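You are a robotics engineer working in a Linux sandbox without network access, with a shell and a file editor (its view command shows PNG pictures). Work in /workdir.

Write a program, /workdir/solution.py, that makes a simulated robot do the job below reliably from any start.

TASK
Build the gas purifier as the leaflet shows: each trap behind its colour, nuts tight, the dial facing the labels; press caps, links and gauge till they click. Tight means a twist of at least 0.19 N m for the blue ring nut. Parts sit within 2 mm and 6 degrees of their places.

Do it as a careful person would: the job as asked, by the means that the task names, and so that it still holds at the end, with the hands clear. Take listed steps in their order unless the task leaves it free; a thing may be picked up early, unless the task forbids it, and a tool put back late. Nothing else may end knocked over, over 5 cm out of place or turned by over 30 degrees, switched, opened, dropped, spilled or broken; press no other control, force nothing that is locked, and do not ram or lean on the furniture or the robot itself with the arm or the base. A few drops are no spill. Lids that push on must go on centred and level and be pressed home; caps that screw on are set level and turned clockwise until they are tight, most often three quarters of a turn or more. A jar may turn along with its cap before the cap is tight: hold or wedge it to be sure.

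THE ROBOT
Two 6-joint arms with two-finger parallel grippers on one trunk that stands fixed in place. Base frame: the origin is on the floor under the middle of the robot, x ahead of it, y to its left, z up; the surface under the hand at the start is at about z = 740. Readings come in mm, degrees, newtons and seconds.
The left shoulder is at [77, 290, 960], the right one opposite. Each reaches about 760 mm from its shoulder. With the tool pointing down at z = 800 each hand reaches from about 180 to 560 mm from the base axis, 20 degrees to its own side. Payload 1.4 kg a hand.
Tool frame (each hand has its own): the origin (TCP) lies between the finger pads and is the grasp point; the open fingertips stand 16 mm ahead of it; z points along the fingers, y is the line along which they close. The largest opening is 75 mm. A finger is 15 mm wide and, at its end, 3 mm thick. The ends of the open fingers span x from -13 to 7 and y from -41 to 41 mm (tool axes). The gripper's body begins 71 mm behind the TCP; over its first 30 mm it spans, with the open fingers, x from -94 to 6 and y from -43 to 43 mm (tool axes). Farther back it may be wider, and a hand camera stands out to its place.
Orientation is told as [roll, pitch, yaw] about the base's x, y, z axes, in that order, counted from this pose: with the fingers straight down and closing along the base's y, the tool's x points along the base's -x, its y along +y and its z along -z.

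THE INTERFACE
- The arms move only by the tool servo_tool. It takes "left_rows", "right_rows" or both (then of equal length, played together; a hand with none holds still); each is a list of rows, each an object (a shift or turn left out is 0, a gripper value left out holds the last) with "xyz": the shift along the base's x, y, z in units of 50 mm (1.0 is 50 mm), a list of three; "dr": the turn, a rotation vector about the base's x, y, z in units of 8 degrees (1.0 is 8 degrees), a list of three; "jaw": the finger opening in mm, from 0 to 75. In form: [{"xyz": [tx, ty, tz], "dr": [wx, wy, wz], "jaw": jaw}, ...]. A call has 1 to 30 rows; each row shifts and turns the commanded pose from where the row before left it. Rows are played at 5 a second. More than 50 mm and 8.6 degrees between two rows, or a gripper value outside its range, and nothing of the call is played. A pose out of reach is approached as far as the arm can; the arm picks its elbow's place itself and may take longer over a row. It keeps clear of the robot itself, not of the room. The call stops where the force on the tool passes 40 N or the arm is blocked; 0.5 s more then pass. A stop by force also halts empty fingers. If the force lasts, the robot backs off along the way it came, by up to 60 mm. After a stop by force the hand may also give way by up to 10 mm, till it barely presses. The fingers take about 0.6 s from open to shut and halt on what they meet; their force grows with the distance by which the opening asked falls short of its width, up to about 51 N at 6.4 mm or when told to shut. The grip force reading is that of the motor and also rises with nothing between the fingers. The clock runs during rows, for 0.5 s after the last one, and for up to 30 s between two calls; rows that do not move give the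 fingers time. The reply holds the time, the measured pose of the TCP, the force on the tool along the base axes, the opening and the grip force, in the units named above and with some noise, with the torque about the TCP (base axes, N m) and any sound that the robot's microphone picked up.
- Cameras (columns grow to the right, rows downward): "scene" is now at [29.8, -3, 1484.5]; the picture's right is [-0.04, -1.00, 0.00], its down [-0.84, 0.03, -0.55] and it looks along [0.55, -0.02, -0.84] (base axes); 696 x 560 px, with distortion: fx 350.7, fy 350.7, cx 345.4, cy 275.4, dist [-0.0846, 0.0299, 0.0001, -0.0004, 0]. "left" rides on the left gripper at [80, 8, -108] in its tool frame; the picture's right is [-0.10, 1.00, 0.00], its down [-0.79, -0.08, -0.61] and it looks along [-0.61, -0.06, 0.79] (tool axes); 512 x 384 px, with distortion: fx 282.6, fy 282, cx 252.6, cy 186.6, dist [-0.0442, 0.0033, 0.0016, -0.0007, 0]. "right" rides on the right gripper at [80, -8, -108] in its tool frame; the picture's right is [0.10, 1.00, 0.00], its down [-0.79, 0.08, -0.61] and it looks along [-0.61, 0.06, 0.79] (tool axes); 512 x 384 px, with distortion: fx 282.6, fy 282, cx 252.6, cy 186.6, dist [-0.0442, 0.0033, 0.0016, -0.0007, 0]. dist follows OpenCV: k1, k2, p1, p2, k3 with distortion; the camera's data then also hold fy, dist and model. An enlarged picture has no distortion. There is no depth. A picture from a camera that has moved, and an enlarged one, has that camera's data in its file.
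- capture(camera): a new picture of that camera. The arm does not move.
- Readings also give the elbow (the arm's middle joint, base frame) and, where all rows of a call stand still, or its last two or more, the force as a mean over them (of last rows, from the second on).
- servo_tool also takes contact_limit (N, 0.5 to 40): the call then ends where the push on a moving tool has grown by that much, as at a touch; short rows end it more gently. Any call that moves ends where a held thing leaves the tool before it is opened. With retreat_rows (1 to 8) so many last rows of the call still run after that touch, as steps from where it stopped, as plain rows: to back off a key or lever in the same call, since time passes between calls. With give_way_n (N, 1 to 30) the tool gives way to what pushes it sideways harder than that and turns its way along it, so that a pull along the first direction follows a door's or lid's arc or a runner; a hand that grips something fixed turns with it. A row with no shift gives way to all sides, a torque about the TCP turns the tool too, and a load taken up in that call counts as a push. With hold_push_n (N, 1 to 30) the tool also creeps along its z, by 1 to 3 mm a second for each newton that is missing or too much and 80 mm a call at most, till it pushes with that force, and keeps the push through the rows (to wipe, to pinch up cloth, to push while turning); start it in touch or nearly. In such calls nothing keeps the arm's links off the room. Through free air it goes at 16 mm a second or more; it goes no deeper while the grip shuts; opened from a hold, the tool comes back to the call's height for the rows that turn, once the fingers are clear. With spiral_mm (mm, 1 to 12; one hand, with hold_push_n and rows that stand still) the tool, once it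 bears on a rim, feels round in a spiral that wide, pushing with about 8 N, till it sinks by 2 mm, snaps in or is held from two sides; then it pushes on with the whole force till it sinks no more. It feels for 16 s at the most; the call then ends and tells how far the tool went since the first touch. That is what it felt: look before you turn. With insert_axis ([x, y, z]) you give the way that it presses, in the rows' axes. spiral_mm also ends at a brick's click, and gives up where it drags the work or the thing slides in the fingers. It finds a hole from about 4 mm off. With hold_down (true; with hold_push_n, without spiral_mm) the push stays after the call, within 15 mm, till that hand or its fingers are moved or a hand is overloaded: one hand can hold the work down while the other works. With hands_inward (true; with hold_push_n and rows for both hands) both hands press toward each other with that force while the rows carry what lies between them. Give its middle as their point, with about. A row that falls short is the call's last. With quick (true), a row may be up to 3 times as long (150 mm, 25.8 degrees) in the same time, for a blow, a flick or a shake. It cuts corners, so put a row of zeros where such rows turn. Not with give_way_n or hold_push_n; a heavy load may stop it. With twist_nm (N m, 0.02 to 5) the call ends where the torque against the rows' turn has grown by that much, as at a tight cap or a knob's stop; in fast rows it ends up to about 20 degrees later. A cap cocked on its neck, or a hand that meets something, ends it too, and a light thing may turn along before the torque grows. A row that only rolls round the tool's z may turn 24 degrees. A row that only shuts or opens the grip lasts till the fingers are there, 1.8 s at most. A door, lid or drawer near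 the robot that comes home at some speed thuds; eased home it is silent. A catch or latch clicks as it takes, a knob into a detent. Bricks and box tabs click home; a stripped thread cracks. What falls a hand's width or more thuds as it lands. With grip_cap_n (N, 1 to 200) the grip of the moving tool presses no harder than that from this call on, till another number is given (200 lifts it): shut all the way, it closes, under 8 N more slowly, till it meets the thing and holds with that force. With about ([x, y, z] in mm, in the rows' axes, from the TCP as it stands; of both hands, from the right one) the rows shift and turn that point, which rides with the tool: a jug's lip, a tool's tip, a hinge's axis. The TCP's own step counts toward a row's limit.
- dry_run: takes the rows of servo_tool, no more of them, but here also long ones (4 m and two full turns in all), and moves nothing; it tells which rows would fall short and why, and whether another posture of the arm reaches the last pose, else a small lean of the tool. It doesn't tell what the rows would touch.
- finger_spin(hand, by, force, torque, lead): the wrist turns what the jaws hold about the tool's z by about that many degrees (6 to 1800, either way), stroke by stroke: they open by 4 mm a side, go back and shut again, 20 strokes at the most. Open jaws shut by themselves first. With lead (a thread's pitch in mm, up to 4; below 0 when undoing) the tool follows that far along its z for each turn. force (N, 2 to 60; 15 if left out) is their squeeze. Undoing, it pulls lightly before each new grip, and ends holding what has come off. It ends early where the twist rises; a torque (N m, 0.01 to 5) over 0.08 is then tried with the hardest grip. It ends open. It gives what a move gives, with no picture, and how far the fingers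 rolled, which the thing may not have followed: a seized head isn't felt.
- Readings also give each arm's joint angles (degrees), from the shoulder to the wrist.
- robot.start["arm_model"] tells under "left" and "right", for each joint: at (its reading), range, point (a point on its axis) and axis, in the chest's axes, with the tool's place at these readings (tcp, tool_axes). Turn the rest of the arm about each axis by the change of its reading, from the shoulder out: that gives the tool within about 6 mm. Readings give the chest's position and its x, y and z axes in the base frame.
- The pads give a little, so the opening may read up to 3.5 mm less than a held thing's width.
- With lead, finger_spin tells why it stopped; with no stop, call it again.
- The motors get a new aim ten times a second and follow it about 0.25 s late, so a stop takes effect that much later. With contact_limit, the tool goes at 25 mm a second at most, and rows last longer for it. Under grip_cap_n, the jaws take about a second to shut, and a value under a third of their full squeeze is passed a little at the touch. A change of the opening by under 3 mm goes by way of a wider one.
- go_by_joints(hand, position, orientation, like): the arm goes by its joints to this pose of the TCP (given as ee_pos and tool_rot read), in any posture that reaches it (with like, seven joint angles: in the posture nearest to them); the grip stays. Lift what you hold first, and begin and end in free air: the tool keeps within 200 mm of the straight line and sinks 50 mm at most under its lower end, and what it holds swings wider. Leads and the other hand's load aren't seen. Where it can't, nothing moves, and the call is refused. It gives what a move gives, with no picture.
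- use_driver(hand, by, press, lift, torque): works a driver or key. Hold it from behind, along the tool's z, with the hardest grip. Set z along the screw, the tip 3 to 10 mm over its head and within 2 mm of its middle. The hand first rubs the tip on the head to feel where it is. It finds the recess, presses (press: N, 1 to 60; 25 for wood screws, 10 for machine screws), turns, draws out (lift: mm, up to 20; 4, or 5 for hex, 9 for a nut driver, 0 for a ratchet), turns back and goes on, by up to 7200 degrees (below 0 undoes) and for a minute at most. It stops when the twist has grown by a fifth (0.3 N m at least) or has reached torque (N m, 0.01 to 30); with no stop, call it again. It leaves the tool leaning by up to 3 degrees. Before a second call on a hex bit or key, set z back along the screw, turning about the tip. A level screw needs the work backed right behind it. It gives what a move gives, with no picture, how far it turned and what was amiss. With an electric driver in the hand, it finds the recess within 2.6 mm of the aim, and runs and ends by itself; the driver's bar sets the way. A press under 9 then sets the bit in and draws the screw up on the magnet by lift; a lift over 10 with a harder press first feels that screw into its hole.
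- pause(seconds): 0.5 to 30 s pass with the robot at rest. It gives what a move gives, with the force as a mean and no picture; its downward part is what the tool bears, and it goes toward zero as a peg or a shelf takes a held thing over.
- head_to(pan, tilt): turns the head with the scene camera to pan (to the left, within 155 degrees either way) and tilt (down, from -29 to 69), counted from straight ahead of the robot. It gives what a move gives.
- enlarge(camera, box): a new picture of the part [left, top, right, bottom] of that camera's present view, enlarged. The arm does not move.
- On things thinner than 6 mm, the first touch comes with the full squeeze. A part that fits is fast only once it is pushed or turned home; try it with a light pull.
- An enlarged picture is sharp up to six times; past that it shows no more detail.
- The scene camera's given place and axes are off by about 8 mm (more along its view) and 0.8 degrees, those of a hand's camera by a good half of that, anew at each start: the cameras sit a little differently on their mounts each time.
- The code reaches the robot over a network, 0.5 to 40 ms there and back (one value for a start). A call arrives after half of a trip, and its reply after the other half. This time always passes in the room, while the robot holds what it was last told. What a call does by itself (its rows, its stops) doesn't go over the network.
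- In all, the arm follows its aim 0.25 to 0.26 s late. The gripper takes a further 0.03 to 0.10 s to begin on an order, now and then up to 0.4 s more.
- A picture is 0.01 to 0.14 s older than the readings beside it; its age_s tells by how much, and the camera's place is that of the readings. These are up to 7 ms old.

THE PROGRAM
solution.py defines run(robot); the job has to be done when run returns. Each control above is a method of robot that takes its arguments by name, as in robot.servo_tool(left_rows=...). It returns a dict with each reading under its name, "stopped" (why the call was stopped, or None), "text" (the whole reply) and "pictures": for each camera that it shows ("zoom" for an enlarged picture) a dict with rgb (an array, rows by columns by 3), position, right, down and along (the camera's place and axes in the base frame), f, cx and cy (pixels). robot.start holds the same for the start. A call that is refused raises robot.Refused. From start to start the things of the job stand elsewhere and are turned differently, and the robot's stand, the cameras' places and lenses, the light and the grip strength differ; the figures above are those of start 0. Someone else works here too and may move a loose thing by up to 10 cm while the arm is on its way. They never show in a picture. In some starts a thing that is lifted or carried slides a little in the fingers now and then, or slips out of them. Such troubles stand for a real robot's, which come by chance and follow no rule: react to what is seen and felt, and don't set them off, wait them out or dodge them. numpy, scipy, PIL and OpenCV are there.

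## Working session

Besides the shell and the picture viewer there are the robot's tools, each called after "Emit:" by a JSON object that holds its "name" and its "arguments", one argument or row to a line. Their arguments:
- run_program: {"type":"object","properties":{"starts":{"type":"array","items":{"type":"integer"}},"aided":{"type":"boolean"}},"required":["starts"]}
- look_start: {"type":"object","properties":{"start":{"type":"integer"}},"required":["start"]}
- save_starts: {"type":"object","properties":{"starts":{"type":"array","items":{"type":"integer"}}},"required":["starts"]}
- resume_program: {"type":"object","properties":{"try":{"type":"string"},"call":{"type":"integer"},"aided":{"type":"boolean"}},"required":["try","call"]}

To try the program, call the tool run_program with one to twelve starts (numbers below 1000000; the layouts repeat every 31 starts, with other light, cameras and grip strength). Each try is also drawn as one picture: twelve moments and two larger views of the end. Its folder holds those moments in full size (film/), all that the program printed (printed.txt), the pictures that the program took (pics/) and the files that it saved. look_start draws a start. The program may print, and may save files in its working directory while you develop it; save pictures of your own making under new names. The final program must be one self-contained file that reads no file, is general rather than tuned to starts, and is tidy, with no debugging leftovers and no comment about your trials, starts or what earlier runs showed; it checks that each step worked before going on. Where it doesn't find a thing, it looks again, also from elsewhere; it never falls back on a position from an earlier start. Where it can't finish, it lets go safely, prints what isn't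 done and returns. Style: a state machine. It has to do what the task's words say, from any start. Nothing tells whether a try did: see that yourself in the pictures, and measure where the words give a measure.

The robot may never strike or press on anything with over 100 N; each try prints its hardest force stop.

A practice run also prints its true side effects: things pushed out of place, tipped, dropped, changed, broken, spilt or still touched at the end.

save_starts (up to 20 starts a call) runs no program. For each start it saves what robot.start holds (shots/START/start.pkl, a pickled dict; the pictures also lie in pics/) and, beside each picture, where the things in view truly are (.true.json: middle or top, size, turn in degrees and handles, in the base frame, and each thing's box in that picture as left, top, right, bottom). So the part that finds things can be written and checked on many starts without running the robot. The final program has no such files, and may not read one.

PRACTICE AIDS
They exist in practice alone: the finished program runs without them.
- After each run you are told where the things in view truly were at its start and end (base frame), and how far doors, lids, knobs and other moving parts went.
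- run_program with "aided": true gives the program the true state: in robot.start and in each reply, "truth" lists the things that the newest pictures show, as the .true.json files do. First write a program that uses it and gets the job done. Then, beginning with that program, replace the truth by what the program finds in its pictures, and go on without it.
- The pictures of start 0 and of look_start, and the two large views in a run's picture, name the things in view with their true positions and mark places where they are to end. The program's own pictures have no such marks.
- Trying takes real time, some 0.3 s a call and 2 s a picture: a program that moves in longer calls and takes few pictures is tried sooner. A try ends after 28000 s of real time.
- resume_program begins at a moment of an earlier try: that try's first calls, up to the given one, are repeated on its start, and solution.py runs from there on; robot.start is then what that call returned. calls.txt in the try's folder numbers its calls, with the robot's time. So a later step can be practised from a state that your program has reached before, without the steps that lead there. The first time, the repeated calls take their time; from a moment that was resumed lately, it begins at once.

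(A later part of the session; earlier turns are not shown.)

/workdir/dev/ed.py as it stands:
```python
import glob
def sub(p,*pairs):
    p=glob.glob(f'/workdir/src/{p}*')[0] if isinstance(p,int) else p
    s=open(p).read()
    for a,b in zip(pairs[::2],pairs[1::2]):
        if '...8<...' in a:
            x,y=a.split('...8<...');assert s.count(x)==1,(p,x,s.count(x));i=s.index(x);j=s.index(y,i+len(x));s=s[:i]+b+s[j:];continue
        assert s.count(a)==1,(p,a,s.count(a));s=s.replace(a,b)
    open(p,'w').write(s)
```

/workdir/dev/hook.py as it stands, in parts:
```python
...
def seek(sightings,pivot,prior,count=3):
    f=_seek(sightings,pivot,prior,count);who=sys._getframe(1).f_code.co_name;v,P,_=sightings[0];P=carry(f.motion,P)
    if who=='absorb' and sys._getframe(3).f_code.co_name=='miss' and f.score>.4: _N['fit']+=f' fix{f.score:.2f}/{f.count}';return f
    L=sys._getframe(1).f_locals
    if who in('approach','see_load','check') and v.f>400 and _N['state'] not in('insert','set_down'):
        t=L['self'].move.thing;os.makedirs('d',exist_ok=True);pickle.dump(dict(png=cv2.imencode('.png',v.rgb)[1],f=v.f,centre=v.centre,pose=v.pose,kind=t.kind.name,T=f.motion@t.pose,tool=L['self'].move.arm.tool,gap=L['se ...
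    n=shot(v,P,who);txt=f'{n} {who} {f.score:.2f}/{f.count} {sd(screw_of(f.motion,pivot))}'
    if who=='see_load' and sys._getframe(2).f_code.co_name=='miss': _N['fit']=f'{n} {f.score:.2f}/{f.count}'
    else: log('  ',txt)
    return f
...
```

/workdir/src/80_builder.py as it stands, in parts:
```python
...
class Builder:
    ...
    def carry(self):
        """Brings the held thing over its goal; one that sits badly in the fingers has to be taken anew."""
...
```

Emit:
{"name": "run_program", "arguments": {
  "starts": [80,84,83,77,88,89,85,64,91,86],
  "aided": true
}}

```text
start 80: the program ran to its end; ended at 294 s after 272 calls; force stops 0; side effects: gas sleeve2 is still touched; picture: runs/038_start80/film.png
truly, at the start (base frame, mm): purifier plate middle [593.0, -9.0, 763.0], turned -87.0 degrees; seal disc middle [503.0, 381.0, 757.0], turned -90.0 degrees; orange moisture trap middle [583.0, 229.0, 793.0], turned -90.0 degrees; clear guard sleeve middle [450.0, 465.0, 785.0], turned -150.0 degrees; seal disc middle [503.0, 305.0, 757.0], turned -90.0 degrees; green oxygen trap middle [566.0, 465.0, 785.0], turned 96.0 degrees; clear guard sleeve middle [417.0, 345.0, 785.0], turned -178.0 degrees; seal disc middle [503.0, 229.0, 757.0], turned -90.0 degrees; black hydrocarbon trap middle [583.0, 305.0, 793.0], turned -90.0 degrees; clear guard sleeve middle [750.0, -37.0, 785.0], turned 159.0 degrees; blue ring nut middle [496.0, -220.0, 757.0], turned -90.0 degrees; sleeve cap middle [566.0, -458.0, 747.0], turned -84.0 degrees; blue ring nut middle [496.0, -296.0, 757.0], turned -90.0 degrees; sleeve cap middle [701.0, -292.0, 752.0], turned -102.0 degrees; blue ring nut middle [495.0, -372.0, 757.0], turned -90.0 degrees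; sleeve cap middle [758.0, -459.0, 747.0], turned -13.0 degrees
truly, at the end (base frame, mm): purifier plate middle [527.0, 10.0, 763.0], turned -85.0 degrees; seal disc middle [503.0, 381.0, 757.0], turned -90.0 degrees; orange moisture trap middle [583.0, 229.0, 793.0], turned -90.0 degrees; clear guard sleeve middle [450.0, 465.0, 785.0], turned -150.0 degrees; seal disc middle [503.0, 305.0, 757.0], turned -90.0 degrees; green oxygen trap middle [566.0, 465.0, 785.0], turned 96.0 degrees; clear guard sleeve middle [417.0, 345.0, 785.0], turned -178.0 degrees; seal disc middle [503.0, 229.0, 757.0], turned -90.0 degrees; black hydrocarbon trap middle [583.0, 305.0, 793.0], turned -90.0 degrees; clear guard sleeve middle [741.0, -40.0, 924.0], turned 159.0 degrees; blue ring nut middle [496.0, -220.0, 757.0], turned -90.0 degrees; blue ring nut middle [496.0, -296.0, 757.0], turned -90.0 degrees; sleeve cap middle [701.0, -292.0, 752.0], turned -102.0 degrees; copper link middle [408.0, 245.0, 760.0], turned -180.0 degrees; pressure gauge middle [572.0, -255.0, 779.0], turned 0.0 degrees; gas purifier leaflet middle [902.0, -16.0, 873.0], turned -90.0 degrees

start 84: the program ran to its end; ended at 258 s after 241 calls; force stops 0; side effects: none; picture: runs/038_start84/film.png
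truly, at the start (base frame, mm): purifier plate middle [430.0, 29.0, 763.0], turned 179.0 degrees; seal disc middle [353.0, 381.0, 757.0], turned -90.0 degrees; orange moisture trap middle [433.0, 229.0, 793.0], turned -90.0 degrees; clear guard sleeve middle [246.0, 184.0, 785.0], turned -102.0 degrees; seal disc middle [353.0, 305.0, 757.0], turned -90.0 degrees; green oxygen trap middle [414.0, 444.0, 785.0], turned -177.0 degrees; clear guard sleeve middle [252.0, 351.0, 785.0], turned -178.0 degrees; seal disc middle [353.0, 229.0, 757.0], turned -90.0 degrees; black hydrocarbon trap middle [433.0, 305.0, 793.0], turned -90.0 degrees; clear guard sleeve middle [341.0, 147.0, 785.0], turned -159.0 degrees; blue ring nut middle [344.0, -220.0, 757.0], turned 24.0 degrees; sleeve cap middle [567.0, -81.0, 747.0], turned 173.0 degrees; blue ring nut middle [357.0, -305.0, 757.0], turned -90.0 degrees; sleeve cap middle [580.0, -283.0, 747.0], turned -99.0 degrees; blue ring nut middle [357.0, -381.0, 757.0], turned -90.0 degrees; sleeve cap middle [532.0, -190.0, 753.0], turned 65.0 degrees
truly, at the end (base frame, mm): purifier plate middle [430.0, 29.0, 763.0], turned 179.0 degrees; seal disc middle [353.0, 381.0, 757.0], turned -90.0 degrees; orange moisture trap middle [433.0, 229.0, 793.0], turned -90.0 degrees; clear guard sleeve middle [246.0, 184.0, 785.0], turned -102.0 degrees; seal disc middle [353.0, 305.0, 757.0], turned -90.0 degrees; green oxygen trap middle [414.0, 444.0, 785.0], turned -177.0 degrees; clear guard sleeve middle [252.0, 351.0, 785.0], turned -178.0 degrees; seal disc middle [353.0, 229.0, 757.0], turned -90.0 degrees; black hydrocarbon trap middle [433.0, 305.0, 793.0], turned -90.0 degrees; clear guard sleeve middle [341.0, 147.0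, 785.0], turned -159.0 degrees; blue ring nut middle [344.0, -220.0, 757.0], turned 24.0 degrees; sleeve cap middle [567.0, -81.0, 747.0], turned 173.0 degrees; blue ring nut middle [357.0, -305.0, 757.0], turned -90.0 degrees; sleeve cap middle [580.0, -283.0, 747.0], turned -99.0 degrees; blue ring nut middle [357.0, -381.0, 757.0], turned -90.0 degrees; sleeve cap middle [532.0, -190.0, 753.0], turned 65.0 degrees
The purifier is built.

start 83: the program ran to its end; ended at 866 s after 618 calls; force stops 0; side effects: none; picture: runs/038_start83/film.png
truly, at the start (base frame, mm): purifier plate middle [501.0, 31.0, 763.0], turned 95.0 degrees; seal disc middle [403.0, 431.0, 757.0], turned -90.0 degrees; orange moisture trap middle [473.0, 183.0, 770.0], turned 48.0 degrees; clear guard sleeve middle [309.0, 447.0, 785.0], turned -71.0 degrees; seal disc middle [403.0, 355.0, 757.0], turned -90.0 degrees; green oxygen trap middle [465.0, 491.0, 785.0], turned 43.0 degrees; clear guard sleeve middle [563.0, 355.0, 793.0], turned -90.0 degrees; seal disc middle [403.0, 279.0, 757.0], turned -90.0 degrees; black hydrocarbon trap middle [483.0, 355.0, 793.0], turned -90.0 degrees; clear guard sleeve middle [626.0, 128.0, 785.0], turned -76.0 degrees; blue ring nut middle [407.0, -179.0, 757.0], turned -90.0 degrees; sleeve cap middle [479.0, -245.0, 754.0], turned -178.0 degrees; blue ring nut middle [407.0, -255.0, 757.0], turned -90.0 degrees; sleeve cap middle [496.0, -406.0, 747.0], turned -79.0 degrees; blue ring nut middle [407.0, -331.0, 757.0], turned -90.0 degrees; copper link middle [562.0, -409.0, 760.0], turned 157.0 degrees
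truly, at the end (base frame, mm): purifier plate middle [479.0, 49.0, 763.0], turned 93.0 degrees; seal disc middle [403.0, 431.0, 757.0], turned -90.0 degrees; orange moisture trap middle [458.0, -36.0, 813.0], turned 98.0 degrees; clear guard sleeve middle [309.0, 447.0, 785.0], turned -71.0 degrees; seal disc middle [403.0, 355.0, 757.0], turned -90.0 degrees; green oxygen trap middle [465.0, 491.0, 785.0], turned 43.0 degrees; clear guard sleeve middle [563.0, 355.0, 793.0], turned -90.0 degrees; seal disc middle [403.0, 279.0, 757.0], turned -90.0 degrees; black hydrocarbon trap middle [483.0, 355.0, 793.0], turned -90.0 degrees; clear guard sleeve middle [334.0, -18.0, 785.0], turned -131.0 degrees; blue ring nut middle [407.0, -179.0, 757.0], turned -90.0 degrees; sleeve cap middle [479.0, -245.0, 754.0], turned -178.0 degrees; blue ring nut middle [407.0, -255.0, 757.0], turned -90.0 degrees; sleeve cap middle [496.0, -406.0, 747.0], turned -79.0 degrees; blue ring nut middle [407.0, -331.0, 757.0], turned -90.0 degrees; sleeve cap middle [645.0, -349.0, 747.0], turned -109.0 degrees

start 77: the program ran to its end; ended at 831 s after 632 calls; force stops 0; side effects: none; picture: runs/038_start77/film.png
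truly, at the start (base frame, mm): purifier plate middle [460.0, 0.0, 763.0], turned -90.0 degrees; seal disc middle [353.0, 381.0, 757.0], turned -90.0 degrees; orange moisture trap middle [360.0, 143.0, 756.0], turned -5.0 degrees; clear guard sleeve middle [254.0, 359.0, 785.0], turned -117.0 degrees; seal disc middle [353.0, 305.0, 757.0], turned -90.0 degrees; green oxygen trap middle [433.0, 381.0, 793.0], turned -90.0 degrees; clear guard sleeve middle [228.0, 228.0, 759.0], turned -100.0 degrees; seal disc middle [353.0, 229.0, 757.0], turned -90.0 degrees; black hydrocarbon trap middle [433.0, 305.0, 793.0], turned -90.0 degrees; clear guard sleeve middle [320.0, 52.0, 785.0], turned 111.0 degrees; blue ring nut middle [333.0, -198.0, 757.0], turned 97.0 degrees; sleeve cap middle [452.0, -303.0, 755.0], turned -74.0 degrees; blue ring nut middle [335.0, -299.0, 757.0], turned -91.0 degrees; sleeve cap middle [543.0, -281.0, 751.0], turned -47.0 degrees; blue ring nut middle [334.0, -375.0, 757.0], turned -91.0 degrees; sleeve cap middle [301.0, -459.0, 747.0], turned 10.0 degrees
truly, at the end (base frame, mm): purifier plate middle [460.0, 0.0, 763.0], turned -90.0 degrees; seal disc middle [353.0, 381.0, 757.0], turned -90.0 degrees; orange moisture trap middle [486.0, 84.0, 813.0], turned 153.0 degrees; clear guard sleeve middle [254.0, 359.0, 785.0], turned -117.0 degrees; seal disc middle [353.0, 305.0, 757.0], turned -90.0 degrees; green oxygen trap middle [433.0, 381.0, 793.0], turned -90.0 degrees; clear guard sleeve middle [484.0, -86.0, 821.0], turned 61.0 degrees; seal disc middle [353.0, 229.0, 757.0], turned -90.0 degrees; black hydrocarbon trap middle [433.0, 305.0, 793.0], turned -90.0 degrees; clear guard sleeve middle [320.0, 52.0, 785.0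], turned 111.0 degrees; blue ring nut middle [333.0, -198.0, 757.0], turned 97.0 degrees; sleeve cap middle [452.0, -303.0, 755.0], turned -74.0 degrees; blue ring nut middle [335.0, -299.0, 757.0], turned -91.0 degrees; sleeve cap middle [543.0, -281.0, 751.0], turned -47.0 degrees; blue ring nut middle [334.0, -375.0, 757.0], turned -91.0 degrees; sleeve cap middle [301.0, -459.0, 747.0], turned 10.0 degrees

start 88: the program ran to its end; ended at 148 s after 138 calls; force stops 0; side effects: none; picture: runs/038_start88/film.png
truly, at the start (base frame, mm): purifier plate middle [570.0, 39.0, 763.0], turned -90.0 degrees; seal disc middle [453.0, 431.0, 757.0], turned -90.0 degrees; orange moisture trap middle [533.0, 279.0, 793.0], turned -90.0 degrees; clear guard sleeve middle [613.0, 431.0, 793.0], turned -90.0 degrees; seal disc middle [453.0, 355.0, 757.0], turned -90.0 degrees; green oxygen trap middle [545.0, 443.0, 793.0], turned 75.0 degrees; clear guard sleeve middle [340.0, 374.0, 759.0], turned 79.0 degrees; seal disc middle [453.0, 279.0, 757.0], turned -90.0 degrees; black hydrocarbon trap middle [533.0, 355.0, 793.0], turned -90.0 degrees; clear guard sleeve middle [613.0, 279.0, 793.0], turned -90.0 degrees; blue ring nut middle [457.0, -179.0, 757.0], turned -90.0 degrees; sleeve cap middle [493.0, -426.0, 747.0], turned -103.0 degrees; blue ring nut middle [457.0, -255.0, 757.0], turned -90.0 degrees; sleeve cap middle [374.0, -90.0, 747.0], turned 116.0 degrees; blue ring nut middle [457.0, -331.0, 757.0], turned -90.0 degrees; sleeve cap middle [580.0, -425.0, 747.0], turned 17.0 degrees
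truly, at the end (base frame, mm): purifier plate middle [570.0, 39.0, 763.0], turned -90.0 degrees; seal disc middle [453.0, 431.0, 757.0], turned -90.0 degrees; orange moisture trap middle [533.0, 279.0, 793.0], turned -90.0 degrees; clear guard sleeve middle [613.0, 431.0, 793.0], turned -90.0 degrees; seal disc middle [453.0, 355.0, 757.0], turned -90.0 degrees; green oxygen trap middle [545.0, 443.0, 793.0], turned 75.0 degrees; clear guard sleeve middle [340.0, 374.0, 759.0], turned 79.0 degrees; seal disc middle [453.0, 279.0, 757.0], turned -90.0 degrees; black hydrocarbon trap middle [533.0, 355.0, 793.0], turned -90.0 degrees; clear guard sleeve middle [613.0, 279.0, 793.0], turned -90.0 degrees; blue ring nut middle [457.0, -179.0, 757.0], turned -90.0 degrees; sleeve cap middle [493.0, -426.0, 747.0], turned -103.0 degrees; blue ring nut middle [457.0, -255.0, 757.0], turned -90.0 degrees; sleeve cap middle [374.0, -90.0, 747.0], turned 116.0 degrees; blue ring nut middle [457.0, -331.0, 757.0], turned -90.0 degrees; sleeve cap middle [580.0, -425.0, 747.0], turned 17.0 degrees

start 89: the program ran to its end; ended at 822 s after 542 calls; force stops 0; side effects: none; picture: runs/038_start89/film.png
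truly, at the start (base frame, mm): purifier plate middle [596.0, -16.0, 763.0], turned -88.0 degrees; seal disc middle [503.0, 381.0, 757.0], turned -90.0 degrees; orange moisture trap middle [585.0, 240.0, 793.0], turned -163.0 degrees; clear guard sleeve middle [390.0, 238.0, 759.0], turned 92.0 degrees; seal disc middle [503.0, 305.0, 757.0], turned -90.0 degrees; green oxygen trap middle [583.0, 381.0, 793.0], turned -90.0 degrees; clear guard sleeve middle [432.0, 442.0, 785.0], turned 123.0 degrees; seal disc middle [503.0, 229.0, 757.0], turned -90.0 degrees; black hydrocarbon trap middle [579.0, 323.0, 793.0], turned -149.0 degrees; clear guard sleeve middle [475.0, -51.0, 785.0], turned 179.0 degrees; blue ring nut middle [507.0, -229.0, 757.0], turned -90.0 degrees; sleeve cap middle [710.0, -419.0, 751.0], turned -96.0 degrees; blue ring nut middle [507.0, -305.0, 757.0], turned -90.0 degrees; sleeve cap middle [460.0, -137.0, 747.0], turned -46.0 degrees; blue ring nut middle [507.0, -381.0, 757.0], turned -90.0 degrees; sleeve cap middle [403.0, -256.0, 747.0], turned 90.0 degrees
truly, at the end (base frame, mm): purifier plate middle [596.0, -16.0, 763.0], turned -88.0 degrees; seal disc middle [503.0, 381.0, 757.0], turned -90.0 degrees; orange moisture trap middle [585.0, 240.0, 793.0], turned -163.0 degrees; clear guard sleeve middle [619.0, -102.0, 821.0], turned -22.0 degrees; seal disc middle [503.0, 305.0, 757.0], turned -90.0 degrees; green oxygen trap middle [583.0, 381.0, 793.0], turned -90.0 degrees; clear guard sleeve middle [432.0, 442.0, 785.0], turned 123.0 degrees; seal disc middle [503.0, 229.0, 757.0], turned -90.0 degrees; black hydrocarbon trap middle [579.0, 323.0, 793.0], turned -149.0 degrees; clear guard sleeve middle [475.0, -51.0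, 785.0], turned 179.0 degrees; blue ring nut middle [507.0, -229.0, 757.0], turned -90.0 degrees; sleeve cap middle [710.0, -419.0, 751.0], turned -96.0 degrees; blue ring nut middle [507.0, -305.0, 757.0], turned -90.0 degrees; sleeve cap middle [460.0, -137.0, 747.0], turned -46.0 degrees; blue ring nut middle [507.0, -381.0, 757.0], turned -90.0 degrees; sleeve cap middle [403.0, -256.0, 747.0], turned 90.0 degrees

start 85: the program ran to its end; ended at 203 s after 202 calls; force stops 0; side effects: gas sleeve1 is still touched; picture: runs/038_start85/film.png
truly, at the start (base frame, mm): purifier plate middle [560.0, -50.0, 763.0], turned -90.0 degrees; seal disc middle [453.0, 331.0, 757.0], turned -90.0 degrees; orange moisture trap middle [515.0, 178.0, 793.0], turned -74.0 degrees; clear guard sleeve middle [343.0, 338.0, 759.0], turned 95.0 degrees; seal disc middle [453.0, 255.0, 757.0], turned -90.0 degrees; green oxygen trap middle [513.0, 412.0, 785.0], turned 65.0 degrees; clear guard sleeve middle [688.0, 19.0, 785.0], turned 122.0 degrees; seal disc middle [453.0, 179.0, 757.0], turned -90.0 degrees; black hydrocarbon trap middle [533.0, 309.0, 793.0], turned 127.0 degrees; clear guard sleeve middle [415.0, 15.0, 785.0], turned 137.0 degrees; blue ring nut middle [457.0, -279.0, 757.0], turned -90.0 degrees; sleeve cap middle [487.0, -515.0, 747.0], turned -156.0 degrees; blue ring nut middle [457.0, -355.0, 757.0], turned -90.0 degrees; sleeve cap middle [666.0, -338.0, 751.0], turned 123.0 degrees; blue ring nut middle [457.0, -431.0, 757.0], turned -90.0 degrees; sleeve cap middle [425.0, -59.0, 747.0], turned -62.0 degrees
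truly, at the end (base frame, mm): purifier plate middle [560.0, -50.0, 763.0], turned -90.0 degrees; seal disc middle [453.0, 331.0, 757.0], turned -90.0 degrees; orange moisture trap middle [515.0, 178.0, 793.0], turned -74.0 degrees; clear guard sleeve middle [343.0, 338.0, 759.0], turned 95.0 degrees; seal disc middle [453.0, 255.0, 757.0], turned -90.0 degrees; green oxygen trap middle [513.0, 412.0, 785.0], turned 65.0 degrees; clear guard sleeve middle [381.0, -159.0, 916.0], turned 112.0 degrees; seal disc middle [453.0, 179.0, 757.0], turned -90.0 degrees; black hydrocarbon trap middle [533.0, 309.0, 793.0], turned 127.0 degrees; clear guard sleeve middle [415.0, 15.0, 785.0], turned 137.0 degrees; blue ring nut middle [457.0, -279.0, 757.0], turned -90.0 degrees; blue ring nut middle [457.0, -355.0, 757.0], turned -90.0 degrees; sleeve cap middle [666.0, -338.0, 751.0], turned 123.0 degrees; sleeve cap middle [425.0, -59.0, 747.0], turned -62.0 degrees; copper link middle [361.0, -261.0, 760.0], turned 1.0 degrees; pressure gauge middle [373.0, -432.0, 771.0], turned 12.0 degrees

start 64: the program ran to its end; ended at 753 s after 678 calls; force stops 0; side effects: none; picture: runs/038_start64/film.png
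truly, at the start (base frame, mm): purifier plate middle [451.0, 69.0, 763.0], turned -177.0 degrees; seal disc middle [403.0, 431.0, 757.0], turned -90.0 degrees; orange moisture trap middle [483.0, 279.0, 793.0], turned -90.0 degrees; clear guard sleeve middle [279.0, 359.0, 759.0], turned -96.0 degrees; seal disc middle [403.0, 355.0, 757.0], turned -90.0 degrees; green oxygen trap middle [483.0, 431.0, 793.0], turned -90.0 degrees; clear guard sleeve middle [563.0, 355.0, 793.0], turned -90.0 degrees; seal disc middle [403.0, 279.0, 757.0], turned -90.0 degrees; black hydrocarbon trap middle [478.0, 341.0, 793.0], turned 151.0 degrees; clear guard sleeve middle [306.0, 203.0, 785.0], turned 150.0 degrees; blue ring nut middle [409.0, -152.0, 757.0], turned -50.0 degrees; sleeve cap middle [512.0, -96.0, 747.0], turned -59.0 degrees; blue ring nut middle [407.0, -255.0, 757.0], turned -90.0 degrees; sleeve cap middle [670.0, -297.0, 747.0], turned -60.0 degrees; blue ring nut middle [407.0, -331.0, 757.0], turned -90.0 degrees; sleeve cap middle [571.0, -385.0, 751.0], turned -101.0 degrees
truly, at the end (base frame, mm): purifier plate middle [451.0, 69.0, 763.0], turned -177.0 degrees; seal disc middle [403.0, 431.0, 757.0], turned -90.0 degrees; orange moisture trap middle [483.0, 279.0, 793.0], turned -90.0 degrees; clear guard sleeve middle [367.0, 37.0, 821.0], turned -152.0 degrees; seal disc middle [403.0, 355.0, 757.0], turned -90.0 degrees; green oxygen trap middle [483.0, 431.0, 793.0], turned -90.0 degrees; clear guard sleeve middle [563.0, 355.0, 793.0], turned -90.0 degrees; seal disc middle [403.0, 279.0, 757.0], turned -90.0 degrees; black hydrocarbon trap middle [478.0, 341.0, 793.0], turned 151.0 degrees; clear guard sleeve middle [306.0, 203.0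, 785.0], turned 150.0 degrees; blue ring nut middle [409.0, -152.0, 757.0], turned -50.0 degrees; sleeve cap middle [512.0, -96.0, 747.0], turned -59.0 degrees; blue ring nut middle [407.0, -255.0, 757.0], turned -90.0 degrees; sleeve cap middle [670.0, -297.0, 747.0], turned -60.0 degrees; blue ring nut middle [407.0, -331.0, 757.0], turned -90.0 degrees; sleeve cap middle [571.0, -385.0, 751.0], turned -101.0 degrees
The purifier is built.

start 91: the program ran to its end; ended at 288 s after 255 calls; force stops 0; side effects: none; picture: runs/038_start91/film.png
truly, at the start (base frame, mm): purifier plate middle [532.0, 133.0, 763.0], turned -16.0 degrees; seal disc middle [453.0, 481.0, 757.0], turned -90.0 degrees; orange moisture trap middle [540.0, 312.0, 793.0], turned 135.0 degrees; clear guard sleeve middle [363.0, 369.0, 785.0], turned 136.0 degrees; seal disc middle [453.0, 405.0, 757.0], turned -90.0 degrees; green oxygen trap middle [530.0, 504.0, 793.0], turned 10.0 degrees; seal disc middle [453.0, 329.0, 757.0], turned -90.0 degrees; black hydrocarbon trap middle [535.0, 434.0, 793.0], turned 110.0 degrees; clear guard sleeve middle [613.0, 329.0, 793.0], turned -90.0 degrees; blue ring nut middle [457.0, -129.0, 757.0], turned -90.0 degrees; sleeve cap middle [667.0, -214.0, 751.0], turned -27.0 degrees; blue ring nut middle [457.0, -205.0, 757.0], turned -90.0 degrees; sleeve cap middle [533.0, -360.0, 747.0], turned 99.0 degrees; blue ring nut middle [457.0, -281.0, 757.0], turned -90.0 degrees; sleeve cap middle [691.0, -301.0, 747.0], turned 171.0 degrees; copper link middle [614.0, -366.0, 760.0], turned 11.0 degrees
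truly, at the end (base frame, mm): purifier plate middle [487.0, 82.0, 763.0], turned -12.0 degrees; seal disc middle [453.0, 481.0, 757.0], turned -90.0 degrees; orange moisture trap middle [540.0, 312.0, 793.0], turned 135.0 degrees; clear guard sleeve middle [363.0, 369.0, 785.0], turned 136.0 degrees; seal disc middle [453.0, 405.0, 757.0], turned -90.0 degrees; green oxygen trap middle [530.0, 504.0, 793.0], turned 10.0 degrees; clear guard sleeve middle [613.0, 405.0, 793.0], turned -90.0 degrees; seal disc middle [453.0, 329.0, 757.0], turned -90.0 degrees; black hydrocarbon trap middle [535.0, 434.0, 793.0], turned 110.0 degrees; clear guard sleeve middle [613.0, 329.0, 793.0], turned -90.0 degrees; blue ring nut middle [457.0, -129.0, 757.0], turned -90.0 degrees; sleeve cap middle [667.0, -214.0, 751.0], turned -27.0 degrees; blue ring nut middle [457.0, -205.0, 757.0], turned -90.0 degrees; sleeve cap middle [533.0, -360.0, 747.0], turned 99.0 degrees; blue ring nut middle [457.0, -281.0, 757.0], turned -90.0 degrees; sleeve cap middle [691.0, -301.0, 747.0], turned 171.0 degrees
The purifier is built.

start 86: the program ran to its end; ended at 174 s after 148 calls; force stops 0; side effects: none; picture: runs/038_start86/film.png
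truly, at the start (base frame, mm): purifier plate middle [540.0, 68.0, 763.0], turned -172.0 degrees; seal disc middle [503.0, 431.0, 757.0], turned -90.0 degrees; orange moisture trap middle [583.0, 279.0, 793.0], turned -90.0 degrees; clear guard sleeve middle [557.0, 207.0, 785.0], turned 6.0 degrees; seal disc middle [503.0, 355.0, 757.0], turned -90.0 degrees; green oxygen trap middle [583.0, 492.0, 785.0], turned 78.0 degrees; clear guard sleeve middle [413.0, 324.0, 785.0], turned -9.0 degrees; seal disc middle [503.0, 279.0, 757.0], turned -90.0 degrees; black hydrocarbon trap middle [572.0, 350.0, 793.0], turned 16.0 degrees; clear guard sleeve middle [494.0, 209.0, 785.0], turned 171.0 degrees; blue ring nut middle [507.0, -179.0, 757.0], turned -90.0 degrees; sleeve cap middle [625.0, -355.0, 754.0], turned -83.0 degrees; blue ring nut middle [507.0, -255.0, 757.0], turned -90.0 degrees; sleeve cap middle [569.0, -428.0, 747.0], turned 67.0 degrees; blue ring nut middle [507.0, -331.0, 757.0], turned -90.0 degrees; sleeve cap middle [436.0, -266.0, 751.0], turned -72.0 degrees
truly, at the end (base frame, mm): purifier plate middle [540.0, 21.0, 763.0], turned -165.0 degrees; seal disc middle [503.0, 431.0, 757.0], turned -90.0 degrees; orange moisture trap middle [583.0, 279.0, 793.0], turned -90.0 degrees; clear guard sleeve middle [557.0, 207.0, 785.0], turned 6.0 degrees; seal disc middle [503.0, 355.0, 757.0], turned -90.0 degrees; green oxygen trap middle [583.0, 492.0, 785.0], turned 78.0 degrees; clear guard sleeve middle [413.0, 324.0, 785.0], turned -9.0 degrees; seal disc middle [503.0, 279.0, 757.0], turned -90.0 degrees; black hydrocarbon trap middle [572.0, 350.0, 793.0], turned 16.0 degrees; clear guard sleeve middle [494.0, 209.0, 785.0],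 turned 171.0 degrees; blue ring nut middle [507.0, -179.0, 757.0], turned -90.0 degrees; sleeve cap middle [625.0, -355.0, 754.0], turned -83.0 degrees; blue ring nut middle [507.0, -255.0, 757.0], turned -90.0 degrees; sleeve cap middle [569.0, -428.0, 747.0], turned 67.0 degrees; blue ring nut middle [507.0, -331.0, 757.0], turned -90.0 degrees; sleeve cap middle [436.0, -266.0, 751.0], turned -72.0 degrees
```

```bash
cd /workdir; ./S 038 7; grep -h ^END runs/038*/log.txt
```

```text
== 038_start64 2 The purifier is built. moves 16 dabs 1 0 0 20 7 1 
  c459 gauge left : INSERT the gauge does not go in
  c562 gauge left : PRESS  4 (left hand): the arm was blocked; the commanded pose is no
== 038_start77 15  moves 13 dabs 2 1 1 0 
  c176 sleeve left : CARRY the plate is not where it was
  c193 sleeve left : SET_DOWN the sleeve does not get down to the table
  c460 gauge left : GRASP the fingers missed the gauge
== 038_start80 18  moves 8 dabs 
  c169 socket right : SLIDE  4 (right hand): the arm was blocked; the commanded pose is n
  c221 sleeve right :  ! force right [-10.3, -2.7, 12.2]
  c221 sleeve right : SET_DOWN the sleeve does not get to its place
  c241 sleeve right : SET_DOWN the sleeve does not get to its place
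  c261 sleeve right : CHOOSE no place for the sleeve is in reach
== 038_start83 21  moves 11 dabs 1 0 0 
== 038_start84 22 The purifier is built. moves 5 dabs 1 0 0 
== 038_start85 23  moves 6 dabs 
  c102 sleeve left : CARRY the plate is not where it was
  c154 sleeve right : CARRY the plate is not where it was
  c170 sleeve right : CARRY the plate is not where it was
  c186 sleeve right : CARRY the plate is not where it was
== 038_start86 24  moves 2 dabs 
  c116 socket right : CHOOSE there is no free place for the sleeve
  c124 socket right : CHOOSE there is no free place for the sleeve
  c132 socket right : CHOOSE there is no free place for the sleeve
  c140 socket right : CHOOSE there is no free place for the sleeve
== 038_start88 26  moves 1 dabs 
  c22  : CALIBRATE the left arm is held back
  c114 gauge left : CHOOSE there is no free place for the sleeve
  c122 gauge left : CHOOSE there is no free place for the sleeve
  c130 gauge left : CHOOSE there is no free place for the sleeve
== 038_start89 27  moves 9 dabs 1 0 0 
  c80 sleeve right : GRASP the straight way is out of reach
  c115 sleeve left : GRASP the fingers missed the sleeve
  c244 link right :  ! heard: pop
  c271 gauge right : CARRY  8 (right hand): the held thing left the tool; the commanded 
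  c321 gauge right : SEARCH the left arm is held back
== 038_start91 29 The purifier is built. moves 6 dabs 0 1 1 
END cpu 111.61 MB 214
END cpu 261.50 MB 225
END cpu 46.21 MB 199
END cpu 294.00 MB 208
END cpu 39.48 MB 227
END cpu 45.32 MB 201
END cpu 56.70 MB 195
END cpu 49.81 MB 199
END cpu 318.22 MB 194
END cpu 53.10 MB 202
```

```bash
cd /workdir; ./R 038_start64 56 700 5 | grep -v 'plate 0.[0-9]* #' | cut -c1-130
```

```text
MOVE sleeve left cost7.3 g25 [272 372 759] p18>74 table [340 -60 740] 
 #15 absorb 0.44/978 [0.2 1.4 3.8][0.2 1.2 -0.5]
 reconsider [272.4 371.8 759.2]/92(0.30) [272.9 372.3 759.3]/92(0.37) #16
 #17 follow_plate 0.81/1321 [0 -0 -0][-0 0 0]
MOVE sleeve left cost8.4 g2 [273 372 759] p2>2 table [372 -92 761] 
 #19 absorb 0.45/1549 [0.4 -0.2 0.7][0.1 -0.1 0.2]
 #20 approach 0.46/402 [0.1 0.3 -0.2][-0.3 0.1 -0.1]
GRASP c79
 gap 34.70
CARRY c83
 #21 see_load 0.49/297 [0.2 0 -2][1.1 -1.9 -0]
 miss [-4.2 4.2 19.7][2.2 -1.6 -0.5] #22 0.51/299 F [0.3 -1.1 0.4] true[-0.6 -1.2 -0.2]93
SET_DOWN c88
 miss [0.1 2.4 5.6][1.6 -1.5 0.1] #23 0.55/297 F [-0.3 0.9 0] true[-0.6 -1.1 0.1]93
 miss [-0.5 -1 1.8][1.4 -1.3 0.1] #24 0.54/296 F [-0.2 0.6 -0.3] true[-1 -0.6 -0.1]93
 #25 follow_plate 0.81/1321 [0 -0 -0][-0 0 -0]
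MOVE sleeve left cost4.8 g5 [338 -62 759] p44>48 table [340 -60 740] 
 #27 absorb 0.44/2350 [3.3 2.7 -2.5][-0.4 -0.3 -0.4]
 reconsider [338.4 -62 759.2]/92(0.35) [338.3 -61.7 759.5]/92(0.42) #28
 #29 approach 0.59/402 [-0.6 0.9 0.7][0.3 0.3 0.2]
GRASP c113
 gap 34.70
CARRY c117
 #30 see_load 0.61/402 [0.3 -0.2 -0.7][-0.2 0.4 -0.7]
 miss [-0.6 -1.2 13.1][-0.4 0.9 -0.8] #31 0.61/402 F [-0.4 1.1 0] true[0.3 0.2 -0]1
SET_DOWN c122
 miss [-0.9 -0.5 5.4][-0.5 0.3 -0.6] #32 0.61/402 F [-1 0.3 0.2] true[0.1 0.5 -0.3]1
 miss [-0.6 2 0.8][0.1 0.3 -0.8] #33 0.61/402 F [-0.2 -0.3 0.7] true[-0.2 0.4 -0.7]1
 #34 follow_plate 0.81/1321 [-0 0 -0][-0 0 0]
MOVE sleeve left cost0.3 g10 [340 -58 785] p8>8 seat [366 54 778] 
 #36 absorb 0.60/1378 [-1.8 -2.4 -2][-0 0.2 0.2]
 #37 approach 0.68/402 [-0.2 0.6 0.7][-0.9 -0.7 -0]
GRASP c147
 gap 34.80
CARRY c151
 #38 see_load 0.56/313 [-0.5 0.6 -0.3][-0.1 -0.3 -0]
 miss [-1.2 0.9 105.4][-0.1 -0.4 -0.3] #39 0.57/315 F [0.5 -1.1 -0.3] true[1 -0.6 -1.3]1
INSERT c156
 miss [0.3 3.2 87.9][0.3 0.4 0.2] #40 0.51/315 F [1.1 0.4 -0.1] true[0.9 -0.6 -0.8]2
 miss [-0.5 -1.7 78.6][-0 0.1 -0] #41 0.52/315 F [2.3 -1 -0.5] true[1 -0.9 -1.5]1
 #42 absorb 0.66/1115 [-0.4 -0.2 0][0 0 0.1]
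 #43 check 0.57/402 [-1.1 -1.2 -0][-0.8 -1 -0]
 #44 follow_plate 0.68/1723 [0.1 -0.1 -0][0 0 0.1]
MOVE link right cost2.6 g82 [338 -370 761] p2>0 table [400 -40 740] 
 #46 absorb 0.44/989 [-1 -2.7 -1.5][-0.3 0.5 0.2]
 #47 approach 0.55/178 [-0.2 -0.6 -1.3][0.5 1 -0]
GRASP c185
 gap 5.90
CARRY c189
 #48 see_load 0.72/90 [-1.8 0.3 0.5][-0.5 -1.4 0]
 miss [1.7 -1.4 21.6][-0.8 -1.5 0.4] #49 0.70/95 F [-0.7 -0.5 -0.4] 
SET_DOWN c194
 miss [0.5 2.2 7.2][-0.1 -0.3 0.1] #50 0.68/95 F [-0.5 0.3 0.1] 
 miss [-1.1 -2.5 -0.2][-0.1 0.2 0.2] #51 0.66/93 F [-0.6 0.1 1.9] 
 miss [-0.1 -0.9 1.2][-0.2 -0.1 -0] #52 0.69/90 F [-0.8 -0.5 0.4] 
 #53 follow_plate 0.68/1723 [-0 0 -0][0 0 -0]
MOVE link left cost0.8 g81 [397 -41 760] p10>10 seat [489 117 762] 
 #55 absorb 0.58/2426 [0.2 -0 2.1][-0.4 0.3 -0.2]
 #56 approach 0.64/180 [1.2 0.1 -2.4][-0.2 -0.2 0.8]
GRASP c221
 gap 5.20
CARRY c225
 #57 see_load 0.70/93 [-1 0.3 1.4][1 -0.9 -0]
 miss [-0.2 -1 31.7][1 -0.7 0.1] #58 0.70/95 F [0.6 -0.1 -0.9] 
INSERT c230
 miss [0.5 2.1 14.3][0.1 0.2 0.2] #59 0.64/95 F [-0.1 0.5 0.5] 
 ! heard: snap
 #60 absorb 0.75/673 [1 1.4 0.6][-0 -0.1 0.3]
 #61 check 0.60/141 [0.1 0 0.2][-0.2 0.2 -0.2]
 #62 follow_plate 0.66/1815 [0 0 -0][0 0 0]
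MOVE link right cost3.2 g96 [600 -51 761] p32>30 table [320 -60 740] 
 #64 absorb 0.42/486 [1 1.5 0.7][-0.1 -0.4 0.2]
 reconsider [600.5 -51.5 761]/2(0.38) [601 -51.2 760.1]/0(0.42) #65
 #66 approach 0.70/183 [2.7 0.8 -2.3][0.2 -0.2 0]
GRASP c257
 gap 5.60
CARRY c261
 #67 see_load 0.57/117 [-0.7 -0.3 1.7][-0.7 -1 0.1]
 miss [1.1 -0.4 22.9][-0.8 -1 -0.3] #68 0.58/114 F [1.4 1.7 -0.2] 
SET_DOWN c266
 miss [-2.7 -1.3 5.2][-0.3 0.3 0] #69 0.60/114 F [0.6 0.7 0.4] 
 miss [0.2 -3.2 -0.3][-0.7 0.7 -0] #70 0.61/114 F [0.1 0.6 1] 
 miss [-0.6 0.1 0.7][-0.4 0.3 -0.3] #71 0.61/115 F [0 -0.4 -0.3] 
 #72 follow_plate 0.66/1815 [-0 0 -0][0 0 0]
MOVE link left cost0.3 g82 [317 -61 760] p0>0 seat [405 112 762] 
 #74 absorb 0.62/781 [-0.3 -0.6 -1.9][-0.2 -0 -0.2]
 #75 approach 0.59/183 [0.4 -0.7 -1.8][-0.1 0.1 0]
GRASP c294
 gap 5.10
CARRY c298
 #76 see_load 0.68/90 [-0.4 0.1 2.1][2 -0.8 0.1]
 miss [-0.3 -0.5 34][1.6 -0.3 -0.1] #77 0.69/90 F [-1.6 0.9 0.5] 
INSERT c303
 miss [0.5 1.8 13][-0.1 0.6 0.5] #78 0.60/90 F [1.1 -0.4 0.4] 
 ! heard: snap
 #79 absorb 0.53/1329 [-0.3 0.2 0.5][-0 0 0]
 #80 check 0.62/158 [0 0.2 0.5][-0.9 1.1 0.3]
 #81 follow_plate 0.63/1911 [0 0 -0][0 0 -0]
MOVE gauge right cost7.4 g8 [687 -185 756] p50>15 table [340 -60 740] 
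 #83 absorb 0.40/243 [2.5 -1.5 0.9][0 -0.5 0.2]
 reconsider [687.4 -184.6 755.5]/65(0.49) [659.3 -171.8 770.9]/0(0.46) #84
 #85 follow_plate 0.63/1911 [0 0 -0][0 0 0]
MOVE gauge right cost5.7 g105 [659 -174 771] p34>34 table [340 -60 740] 
 #87 absorb 0.47/1599 [-0 3.6 -0.8][0.1 0 0.2]
 #88 approach 0.65/178 [-0.7 -0.4 0.5][0.1 -0.1 -0]
GRASP c344
 gap 38.90
CARRY c349
 #89 see_load 0.47/167 [5.8 -4.9 1.1][13.4 3.9 0.9]
 miss [1.8 8.5 22.1][15 3.4 1] #90 0.44/172 F [0 0.4 0.2] 
SET_DOWN c354
 miss [-2.2 1.6 4.3][-0.2 -0.4 0.6] #91 0.46/172 F [-0.7 -0.7 0] 
 miss [0.9 -3.5 1.1][-0.4 0 0] #92 0.48/172 F [-0.4 0.1 -0.3] 
 #93 follow_plate 0.63/1911 [0 0 -0][0 0 -0]
 plate 0.63 -gauge(0.02) +gauge[366 -78 752]/92(0.43) #94
MOVE gauge right cost9.5 g251 [366 -78 752] p18>20 table [362 -82 751] 
 #95 absorb 0.58/1714 [-0.7 1.9 -0.4][0.3 -0.4 0.3]
 reconsider [366.1 -77.6 751.9]/92(0.43) [366.1 -77.5 751.9]/92(0.47) #96
 #97 approach 0.63/233 [1 -0.1 -0.7][0.5 -1.7 0.4]
GRASP c379
 gap 38.80
CARRY c383
 #98 see_load 0.70/200 [-0.3 0.3 -0.9][1 0.4 -0.2]
 miss [-0.7 -0.8 18.9][0.8 0.2 -0.2] #99 0.69/197 F [0.4 -0.1 -0.4] 
SET_DOWN c388
 miss [-2.2 -1.2 5][-0.5 0.5 0.2] #100 0.68/197 F [0.2 -0.7 -0.2] 
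 miss [-0.2 -0.8 1.2][-0.5 0.3 0.3] #101 0.68/197 F [0.6 0 0.1] 
 #102 follow_plate 0.63/1911 [-0 -0 -0][0 0 0]
MOVE gauge right cost7.0 g166 [339 -63 751] p42>48 table [340 -60 740] 
 #104 absorb 0.54/1869 [-1.4 2.3 0.6][-0.2 -0.1 0.2]
 reconsider [339.3 -62.8 750.9]/90(0.48) [339.3 -62.9 750.9]/90(0.54) #105
 #106 approach 0.71/163 [1 -0.7 -0.2][-0 -0.4 -0.1]
GRASP c413
 gap 38.80
CARRY c417
 #107 see_load 0.68/131 [0.1 -0.4 -0.2][-0 0.1 -0.1]
 miss [-3.9 1 14.7][0.3 0.8 -0.4] #108 0.66/125 F [1 -0.1 0.3] 
SET_DOWN c423
 miss [-1.1 1.5 4.1][-0 0.2 0.4] #109 0.63/125 F [-0.3 -1.7 1.3] 
 miss [-0.4 -0.6 1.3][-0.1 0.1 -0.2] #110 0.62/125 F [0.3 -0.8 -0.3] 
 #111 follow_plate 0.63/1911 [-0 0 -0][0 0 -0]
MOVE gauge left cost1.9 g194 [339 -61 771] p17>17 seat [555 121 762] 
 #113 absorb 0.56/1154 [4.5 1.1 0.5][0.1 0.9 0]
 reconsider [339.1 -61.1 771]/0(0.58) [339.4 -61.1 771]/0(0.57) #114
 #115 approach 0.68/175 [0 0.1 0.2][0.1 0.1 -0.3]
GRASP c449
 gap 38.70
CARRY c454
 #116 see_load 0.62/153 [-0.1 -3.1 1.6][2.3 2.6 0.6]
 miss [-7.4 -2.7 32.2][2.4 3.4 1.1] #117 0.57/139 F [1.4 0.2 -0.5] 
INSERT c459
 miss [-2.9 2.2 13.6][0.1 0.3 0.4] #118 0.60/137 F [-0.2 0 -0.6] 
 miss [-0.2 -1.6 10.3][0 0.5 0.1] #119 0.65/128 F [-1.7 0.7 8] 
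 miss [-5.7 0.3 1.3][0.2 2.1 -0.1] #120 0.65/126 F [0.2 -1.1 5.3] 
 miss [-0.1 0.3 10.5][0.3 -0 0.2] #121 0.64/128 F [-1.5 -0.1 9.1] 
 miss [-0.5 -0.3 10.5][0.3 0.4 0.2] #122 0.60/137 F [-1.9 0.8 8.2] 
SETBACK INSERT the gauge does not go in
 #139 follow_plate 0.61/200 [-0.3 -0 0][0 -0 -0.1]
MOVE gauge left cost3.3 g194 [555 122 804] p17>17 seat [555 121 762] 
CARRY c533
 #141 see_load 0.61/137 [-0.1 0.1 0][-0 1.2 -0.1]
 miss [-6.2 0 28.1][0.5 2.4 -0.3] #142 0.58/136 F [2.1 -1.1 -0.6] 
INSERT c538
 miss [-2.4 2.2 12.1][0 2.4 0.1] #143 0.60/135 F [0.2 -0.2 0.1] 
 miss [-1 -1 10.4][0.1 -0.1 0.2] #144 0.61/130 F [-0.7 0.2 7.8] 
 miss [-1.2 -0.5 10.4][0.1 0.3 0.3] #145 0.63/130 F [-2.3 0.2 9.3] 
 miss [-0.1 0.6 10.6][0.4 0.7 0.1] #146 0.57/138 F [-1.2 0.6 7.5] 
 miss [-0.8 -1.5 10.6][0.3 0.6 -0] #147 0.59/139 F [-1.2 0.9 9.6] 
PRESS c562
 ! STOP stopped in row 4 (left hand): the arm was blocked; the commanded pose is now the measured one
SETBACK PRESS stopped in row 4 (left hand): the arm was blocked; the commanded pose is no
 #151 follow_plate 0.52/248 [0.1 -0.1 0][0 -0 0]
 #152 follow_plate 0.30/15 [-44.1 -28.5 -0][0 0 -0.8]
 #153 follow_plate 0.00/0 [0 0 0][0 0 0]
 #154 follow_plate 0.00/0 [0 0 0][0 0 0]
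 #155 follow_plate 0.00/0 [0 0 0][0 0 0]
 #156 follow_plate 0.00/0 [0 0 0][0 0 0]
 #157 follow_plate 0.00/0 [0 0 0][0 0 0]
 #158 follow_plate 0.23/26 [-126.8 -15.2 -0][0 0 -0.7]
 #159 follow_plate 0.12/45 [-112.7 -32.2 -0][-0 0 0.2]
 #160 follow_plate 0.10/52 [-120.5 -29.8 -0][0 0 -0.4]
 #161 follow_plate 0.10/61 [-105.8 -48.3 -0][-0 0 -0.3]
 #162 follow_plate 0.10/83 [-102.8 -44.1 -0][-0 0 -0.4]
 #163 follow_plate 0.28/107 [-4.6 53.6 0][0 -0 -0.7]
 #164 follow_plate 0.35/136 [-5.8 45.8 -0][-0 0 0.2]
 #165 follow_plate 0.38/150 [-6.1 37.7 0][-0 -0 1.4]
 #166 follow_plate 0.42/164 [-6 30.2 -0][-0 -0 2.2]
 #167 follow_plate 0.40/175 [-5.6 27 0][-0 -0 0.9]
 #168 follow_plate 0.40/185 [-5 21.6 0][-0 0 0.6]
 #169 follow_plate 0.39/200 [-4 15 0][-0 -0 1]
 #170 follow_plate 0.41/210 [-2.3 6.9 0][-0 -0 2.3]
 #171 follow_plate 0.49/223 [-0.9 2.5 -0][-0 -0 1.7]
 #172 follow_plate 0.52/248 [0.1 -0.1 0][0 -0 0]
 #173 follow_plate 0.36/264 [1.7 -3.7 0][0 -0 -1]
 #174 follow_plate 0.31/272 [3.2 -8.8 0][0 -0 -1.2]
 #175 follow_plate 0.28/296 [5.7 -14 -0][-0 -0 -1.2]
 #176 follow_plate 0.23/326 [9.2 -20.1 -0][-0 -0 -0.7]
 #177 follow_plate 0.22/332 [14.1 -28 0][-0 -0 1]
 #178 follow_plate 0.22/345 [15.3 -29.7 0][0 -0 -0.9]
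 #179 follow_plate 0.21/347 [16.2 -30.8 0][-0 -0 -3.2]
 #180 follow_plate 0.08/354 [-139.4 -118.2 -0][-0 -0 1.1]
 #181 follow_plate 0.10/354 [-3 26.2 0][-0 -0 0.9]
 #182 follow_plate 0.11/353 [-1.2 24.1 0][-0 -0 -0.7]
 #183 follow_plate 0.11/361 [15.2 22.4 -0][0 0 -1.5]
 #184 follow_plate 0.11/361 [13 12.5 -0][-0 -0 1.7]
 #185 follow_plate 0.12/364 [20.8 7.3 -0][-0 0 3.2]
 #186 follow_plate 0.12/367 [21.2 6.7 -0][-0 0 0.6]
 #187 follow_plate 0.12/368 [24.1 1.6 0][0 -0 1.4]
 #188 follow_plate 0.18/371 [61.4 -66.8 0][0 0 -0.3]
 #189 follow_plate 0.18/367 [64.5 -68 -0][-0 -0 -1.6]
 #190 follow_plate 0.20/365 [74.3 -71.3 0][-0 -0 0.7]
 #191 follow_plate 0.21/344 [78.6 -72.5 0][0 0 -0]
 #192 follow_plate 0.21/336 [82.1 -73.3 0][0 -0 -1.2]
MOVE gauge left cost3.6 g194 [557 119 794] p17>17 table [560 220 740] 
CARRY c581
 #194 see_load 0.55/139 [0.3 -0.1 -0.3][1.6 -1.3 0.1]
 miss [0.2 -3.8 20.6][1.6 -1 -0] #195 0.56/137 F [-0.6 0 -0.1] 
SET_DOWN c586
 miss [-2.2 1.9 4.4][-0.1 0.8 0.3] #196 0.60/138 F [-0.8 -0.4 -0.1] 
 miss [-1.2 -2.8 1][-0.2 0.8 -0.1] #197 0.59/137 F [-0.2 -0.4 0.1] 
 miss [-0.5 0.8 0.9][-0.2 0.4 0.1] #198 0.61/137 F [-0.5 0.3 -0.6] 
 #199 follow_plate 0.63/1911 [0.2 0.1 -0][0 0 0]
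 plate 0.63 -gauge(0.02) MISSING gauge #200
INSPECT c607
 #201 absorb 0.63/1571 [-1.2 -1.4 -0.3][-0.2 -0 -0.1]
 #202 follow_plate 0.63/1911 [0 0 -0][0 0 -0]
 plate 0.63 MISSING gauge #203
SEARCH c620
 #204 absorb 0.60/2587 [-0.4 0.5 -0.4][-0.1 -0.2 -0]
 #205 absorb 0.59/1417 [0 -0.6 0.3][0.1 0.1 0.1]
 #206 absorb 0.55/1712 [0.2 1.7 0.8][0.1 0.3 -0.2]
 #207 follow_plate 0.63/1911 [-0 -0 -0][0 0 0]
MOVE gauge left cost13.0 g211 [566 196 751] p32>59 seat [555 121 762] 
 #209 absorb 0.47/845 [1.8 -1.2 -0.9][0.1 -0.4 0.1]
 reconsider [565.7 195.8 750.9]/90(0.40) [566.6 196.4 751]/90(0.33) #210
 #211 approach 0.68/166 [-0.5 -0.2 0.6][0.1 0 1]
GRASP c645
 gap 38.70
CARRY c649
 #212 see_load 0.65/121 [-0.1 -2.6 -0.3][-0.1 0 0]
 miss [-3.8 -1.7 24.7][1.2 0.1 -0.1] #213 0.64/121 F [1 0.8 0.7] 
INSERT c655
 miss [-0.3 3.4 12.6][0.5 0.5 0.3] #214 0.65/121 F [-1.3 0.3 -0.3] 
 miss [-0 -1.8 8.5][0.5 0.3 -0] #215 0.64/121 F [-2.8 1.7 3.4] 
 ! heard: snap
 #216 absorb 0.56/1423 [-0 -0.2 1.4][-0.1 0.1 -0]
 #217 check 0.68/147 [-0 -0.1 -0.6][-0.3 -0.5 -0.4]
 #218 follow_plate 0.62/2015 [0 0 -0][0 0 -0]
FINISH c678
END cpu 111.61 MB 214
```

```bash
cd /workdir; PYTHONPATH=dev python3 - <<'E'
from ed import sub
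sub('dev/hook.py',"P=carry(f.motion,P)\n","P=carry(f.motion,P)\n    if who=='follow_plate': return f\n")
sub('R',"!/^(LOOK|CHOOSE|RECOVER|RELEASE|APPROACH|CHECK)/'","!/^(LOOK|CHOOSE|RECOVER|RELEASE|APPROACH|CHECK|GRASP|CARRY)|follow_plate|absorb 0.[4-9]|plate 0.[0-9]* #/'")
E
cat V; ./V 038_start64 3 420 88 89 107 116 120 212
```

```text
#!/usr/bin/env python3
# V runsuffix cols width [x0,y0,x1,y1 fractions] n n n ... -> /tmp/a.jpg
import sys,glob,cv2,numpy as np
d=sorted(glob.glob('/workdir/runs/*'+sys.argv[1]))[-1];cols,W=int(sys.argv[2]),int(sys.argv[3]);box=(0,0,1,1);ims=[]
for a in sys.argv[4:]:
    if ',' in a: box=list(map(float,a.split(',')));continue
    im=cv2.imread(glob.glob(f'{d}/v/{int(a):03d}_*')[0]);h,w=im.shape[:2];im=im[int(box[1]*h):int(box[3]*h),int(box[0]*w):int(box[2]*w)]
    im=cv2.resize(im,(W,int(W*im.shape[0]/im.shape[1])),interpolation=cv2.INTER_AREA if W<im.shape[1] else cv2.INTER_CUBIC);cv2.putText(im,a,(2,14),0,.5,(0,0,255),2);ims.append(im)
rows=[]
for i in range(0,len(ims),cols):
    r=ims[i:i+cols];H=max(x.shape[0] for x in r);r=np.hstack([np.pad(x,((0,H-x.shape[0]),(0,0),(0,0))) for x in r]);rows.append(np.pad(r,((0,0),(0,W*cols-r.shape[1]),(0,0))))
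cv2.imwrite('/tmp/a.jpg',np.vstack(rows),[1,90])
```

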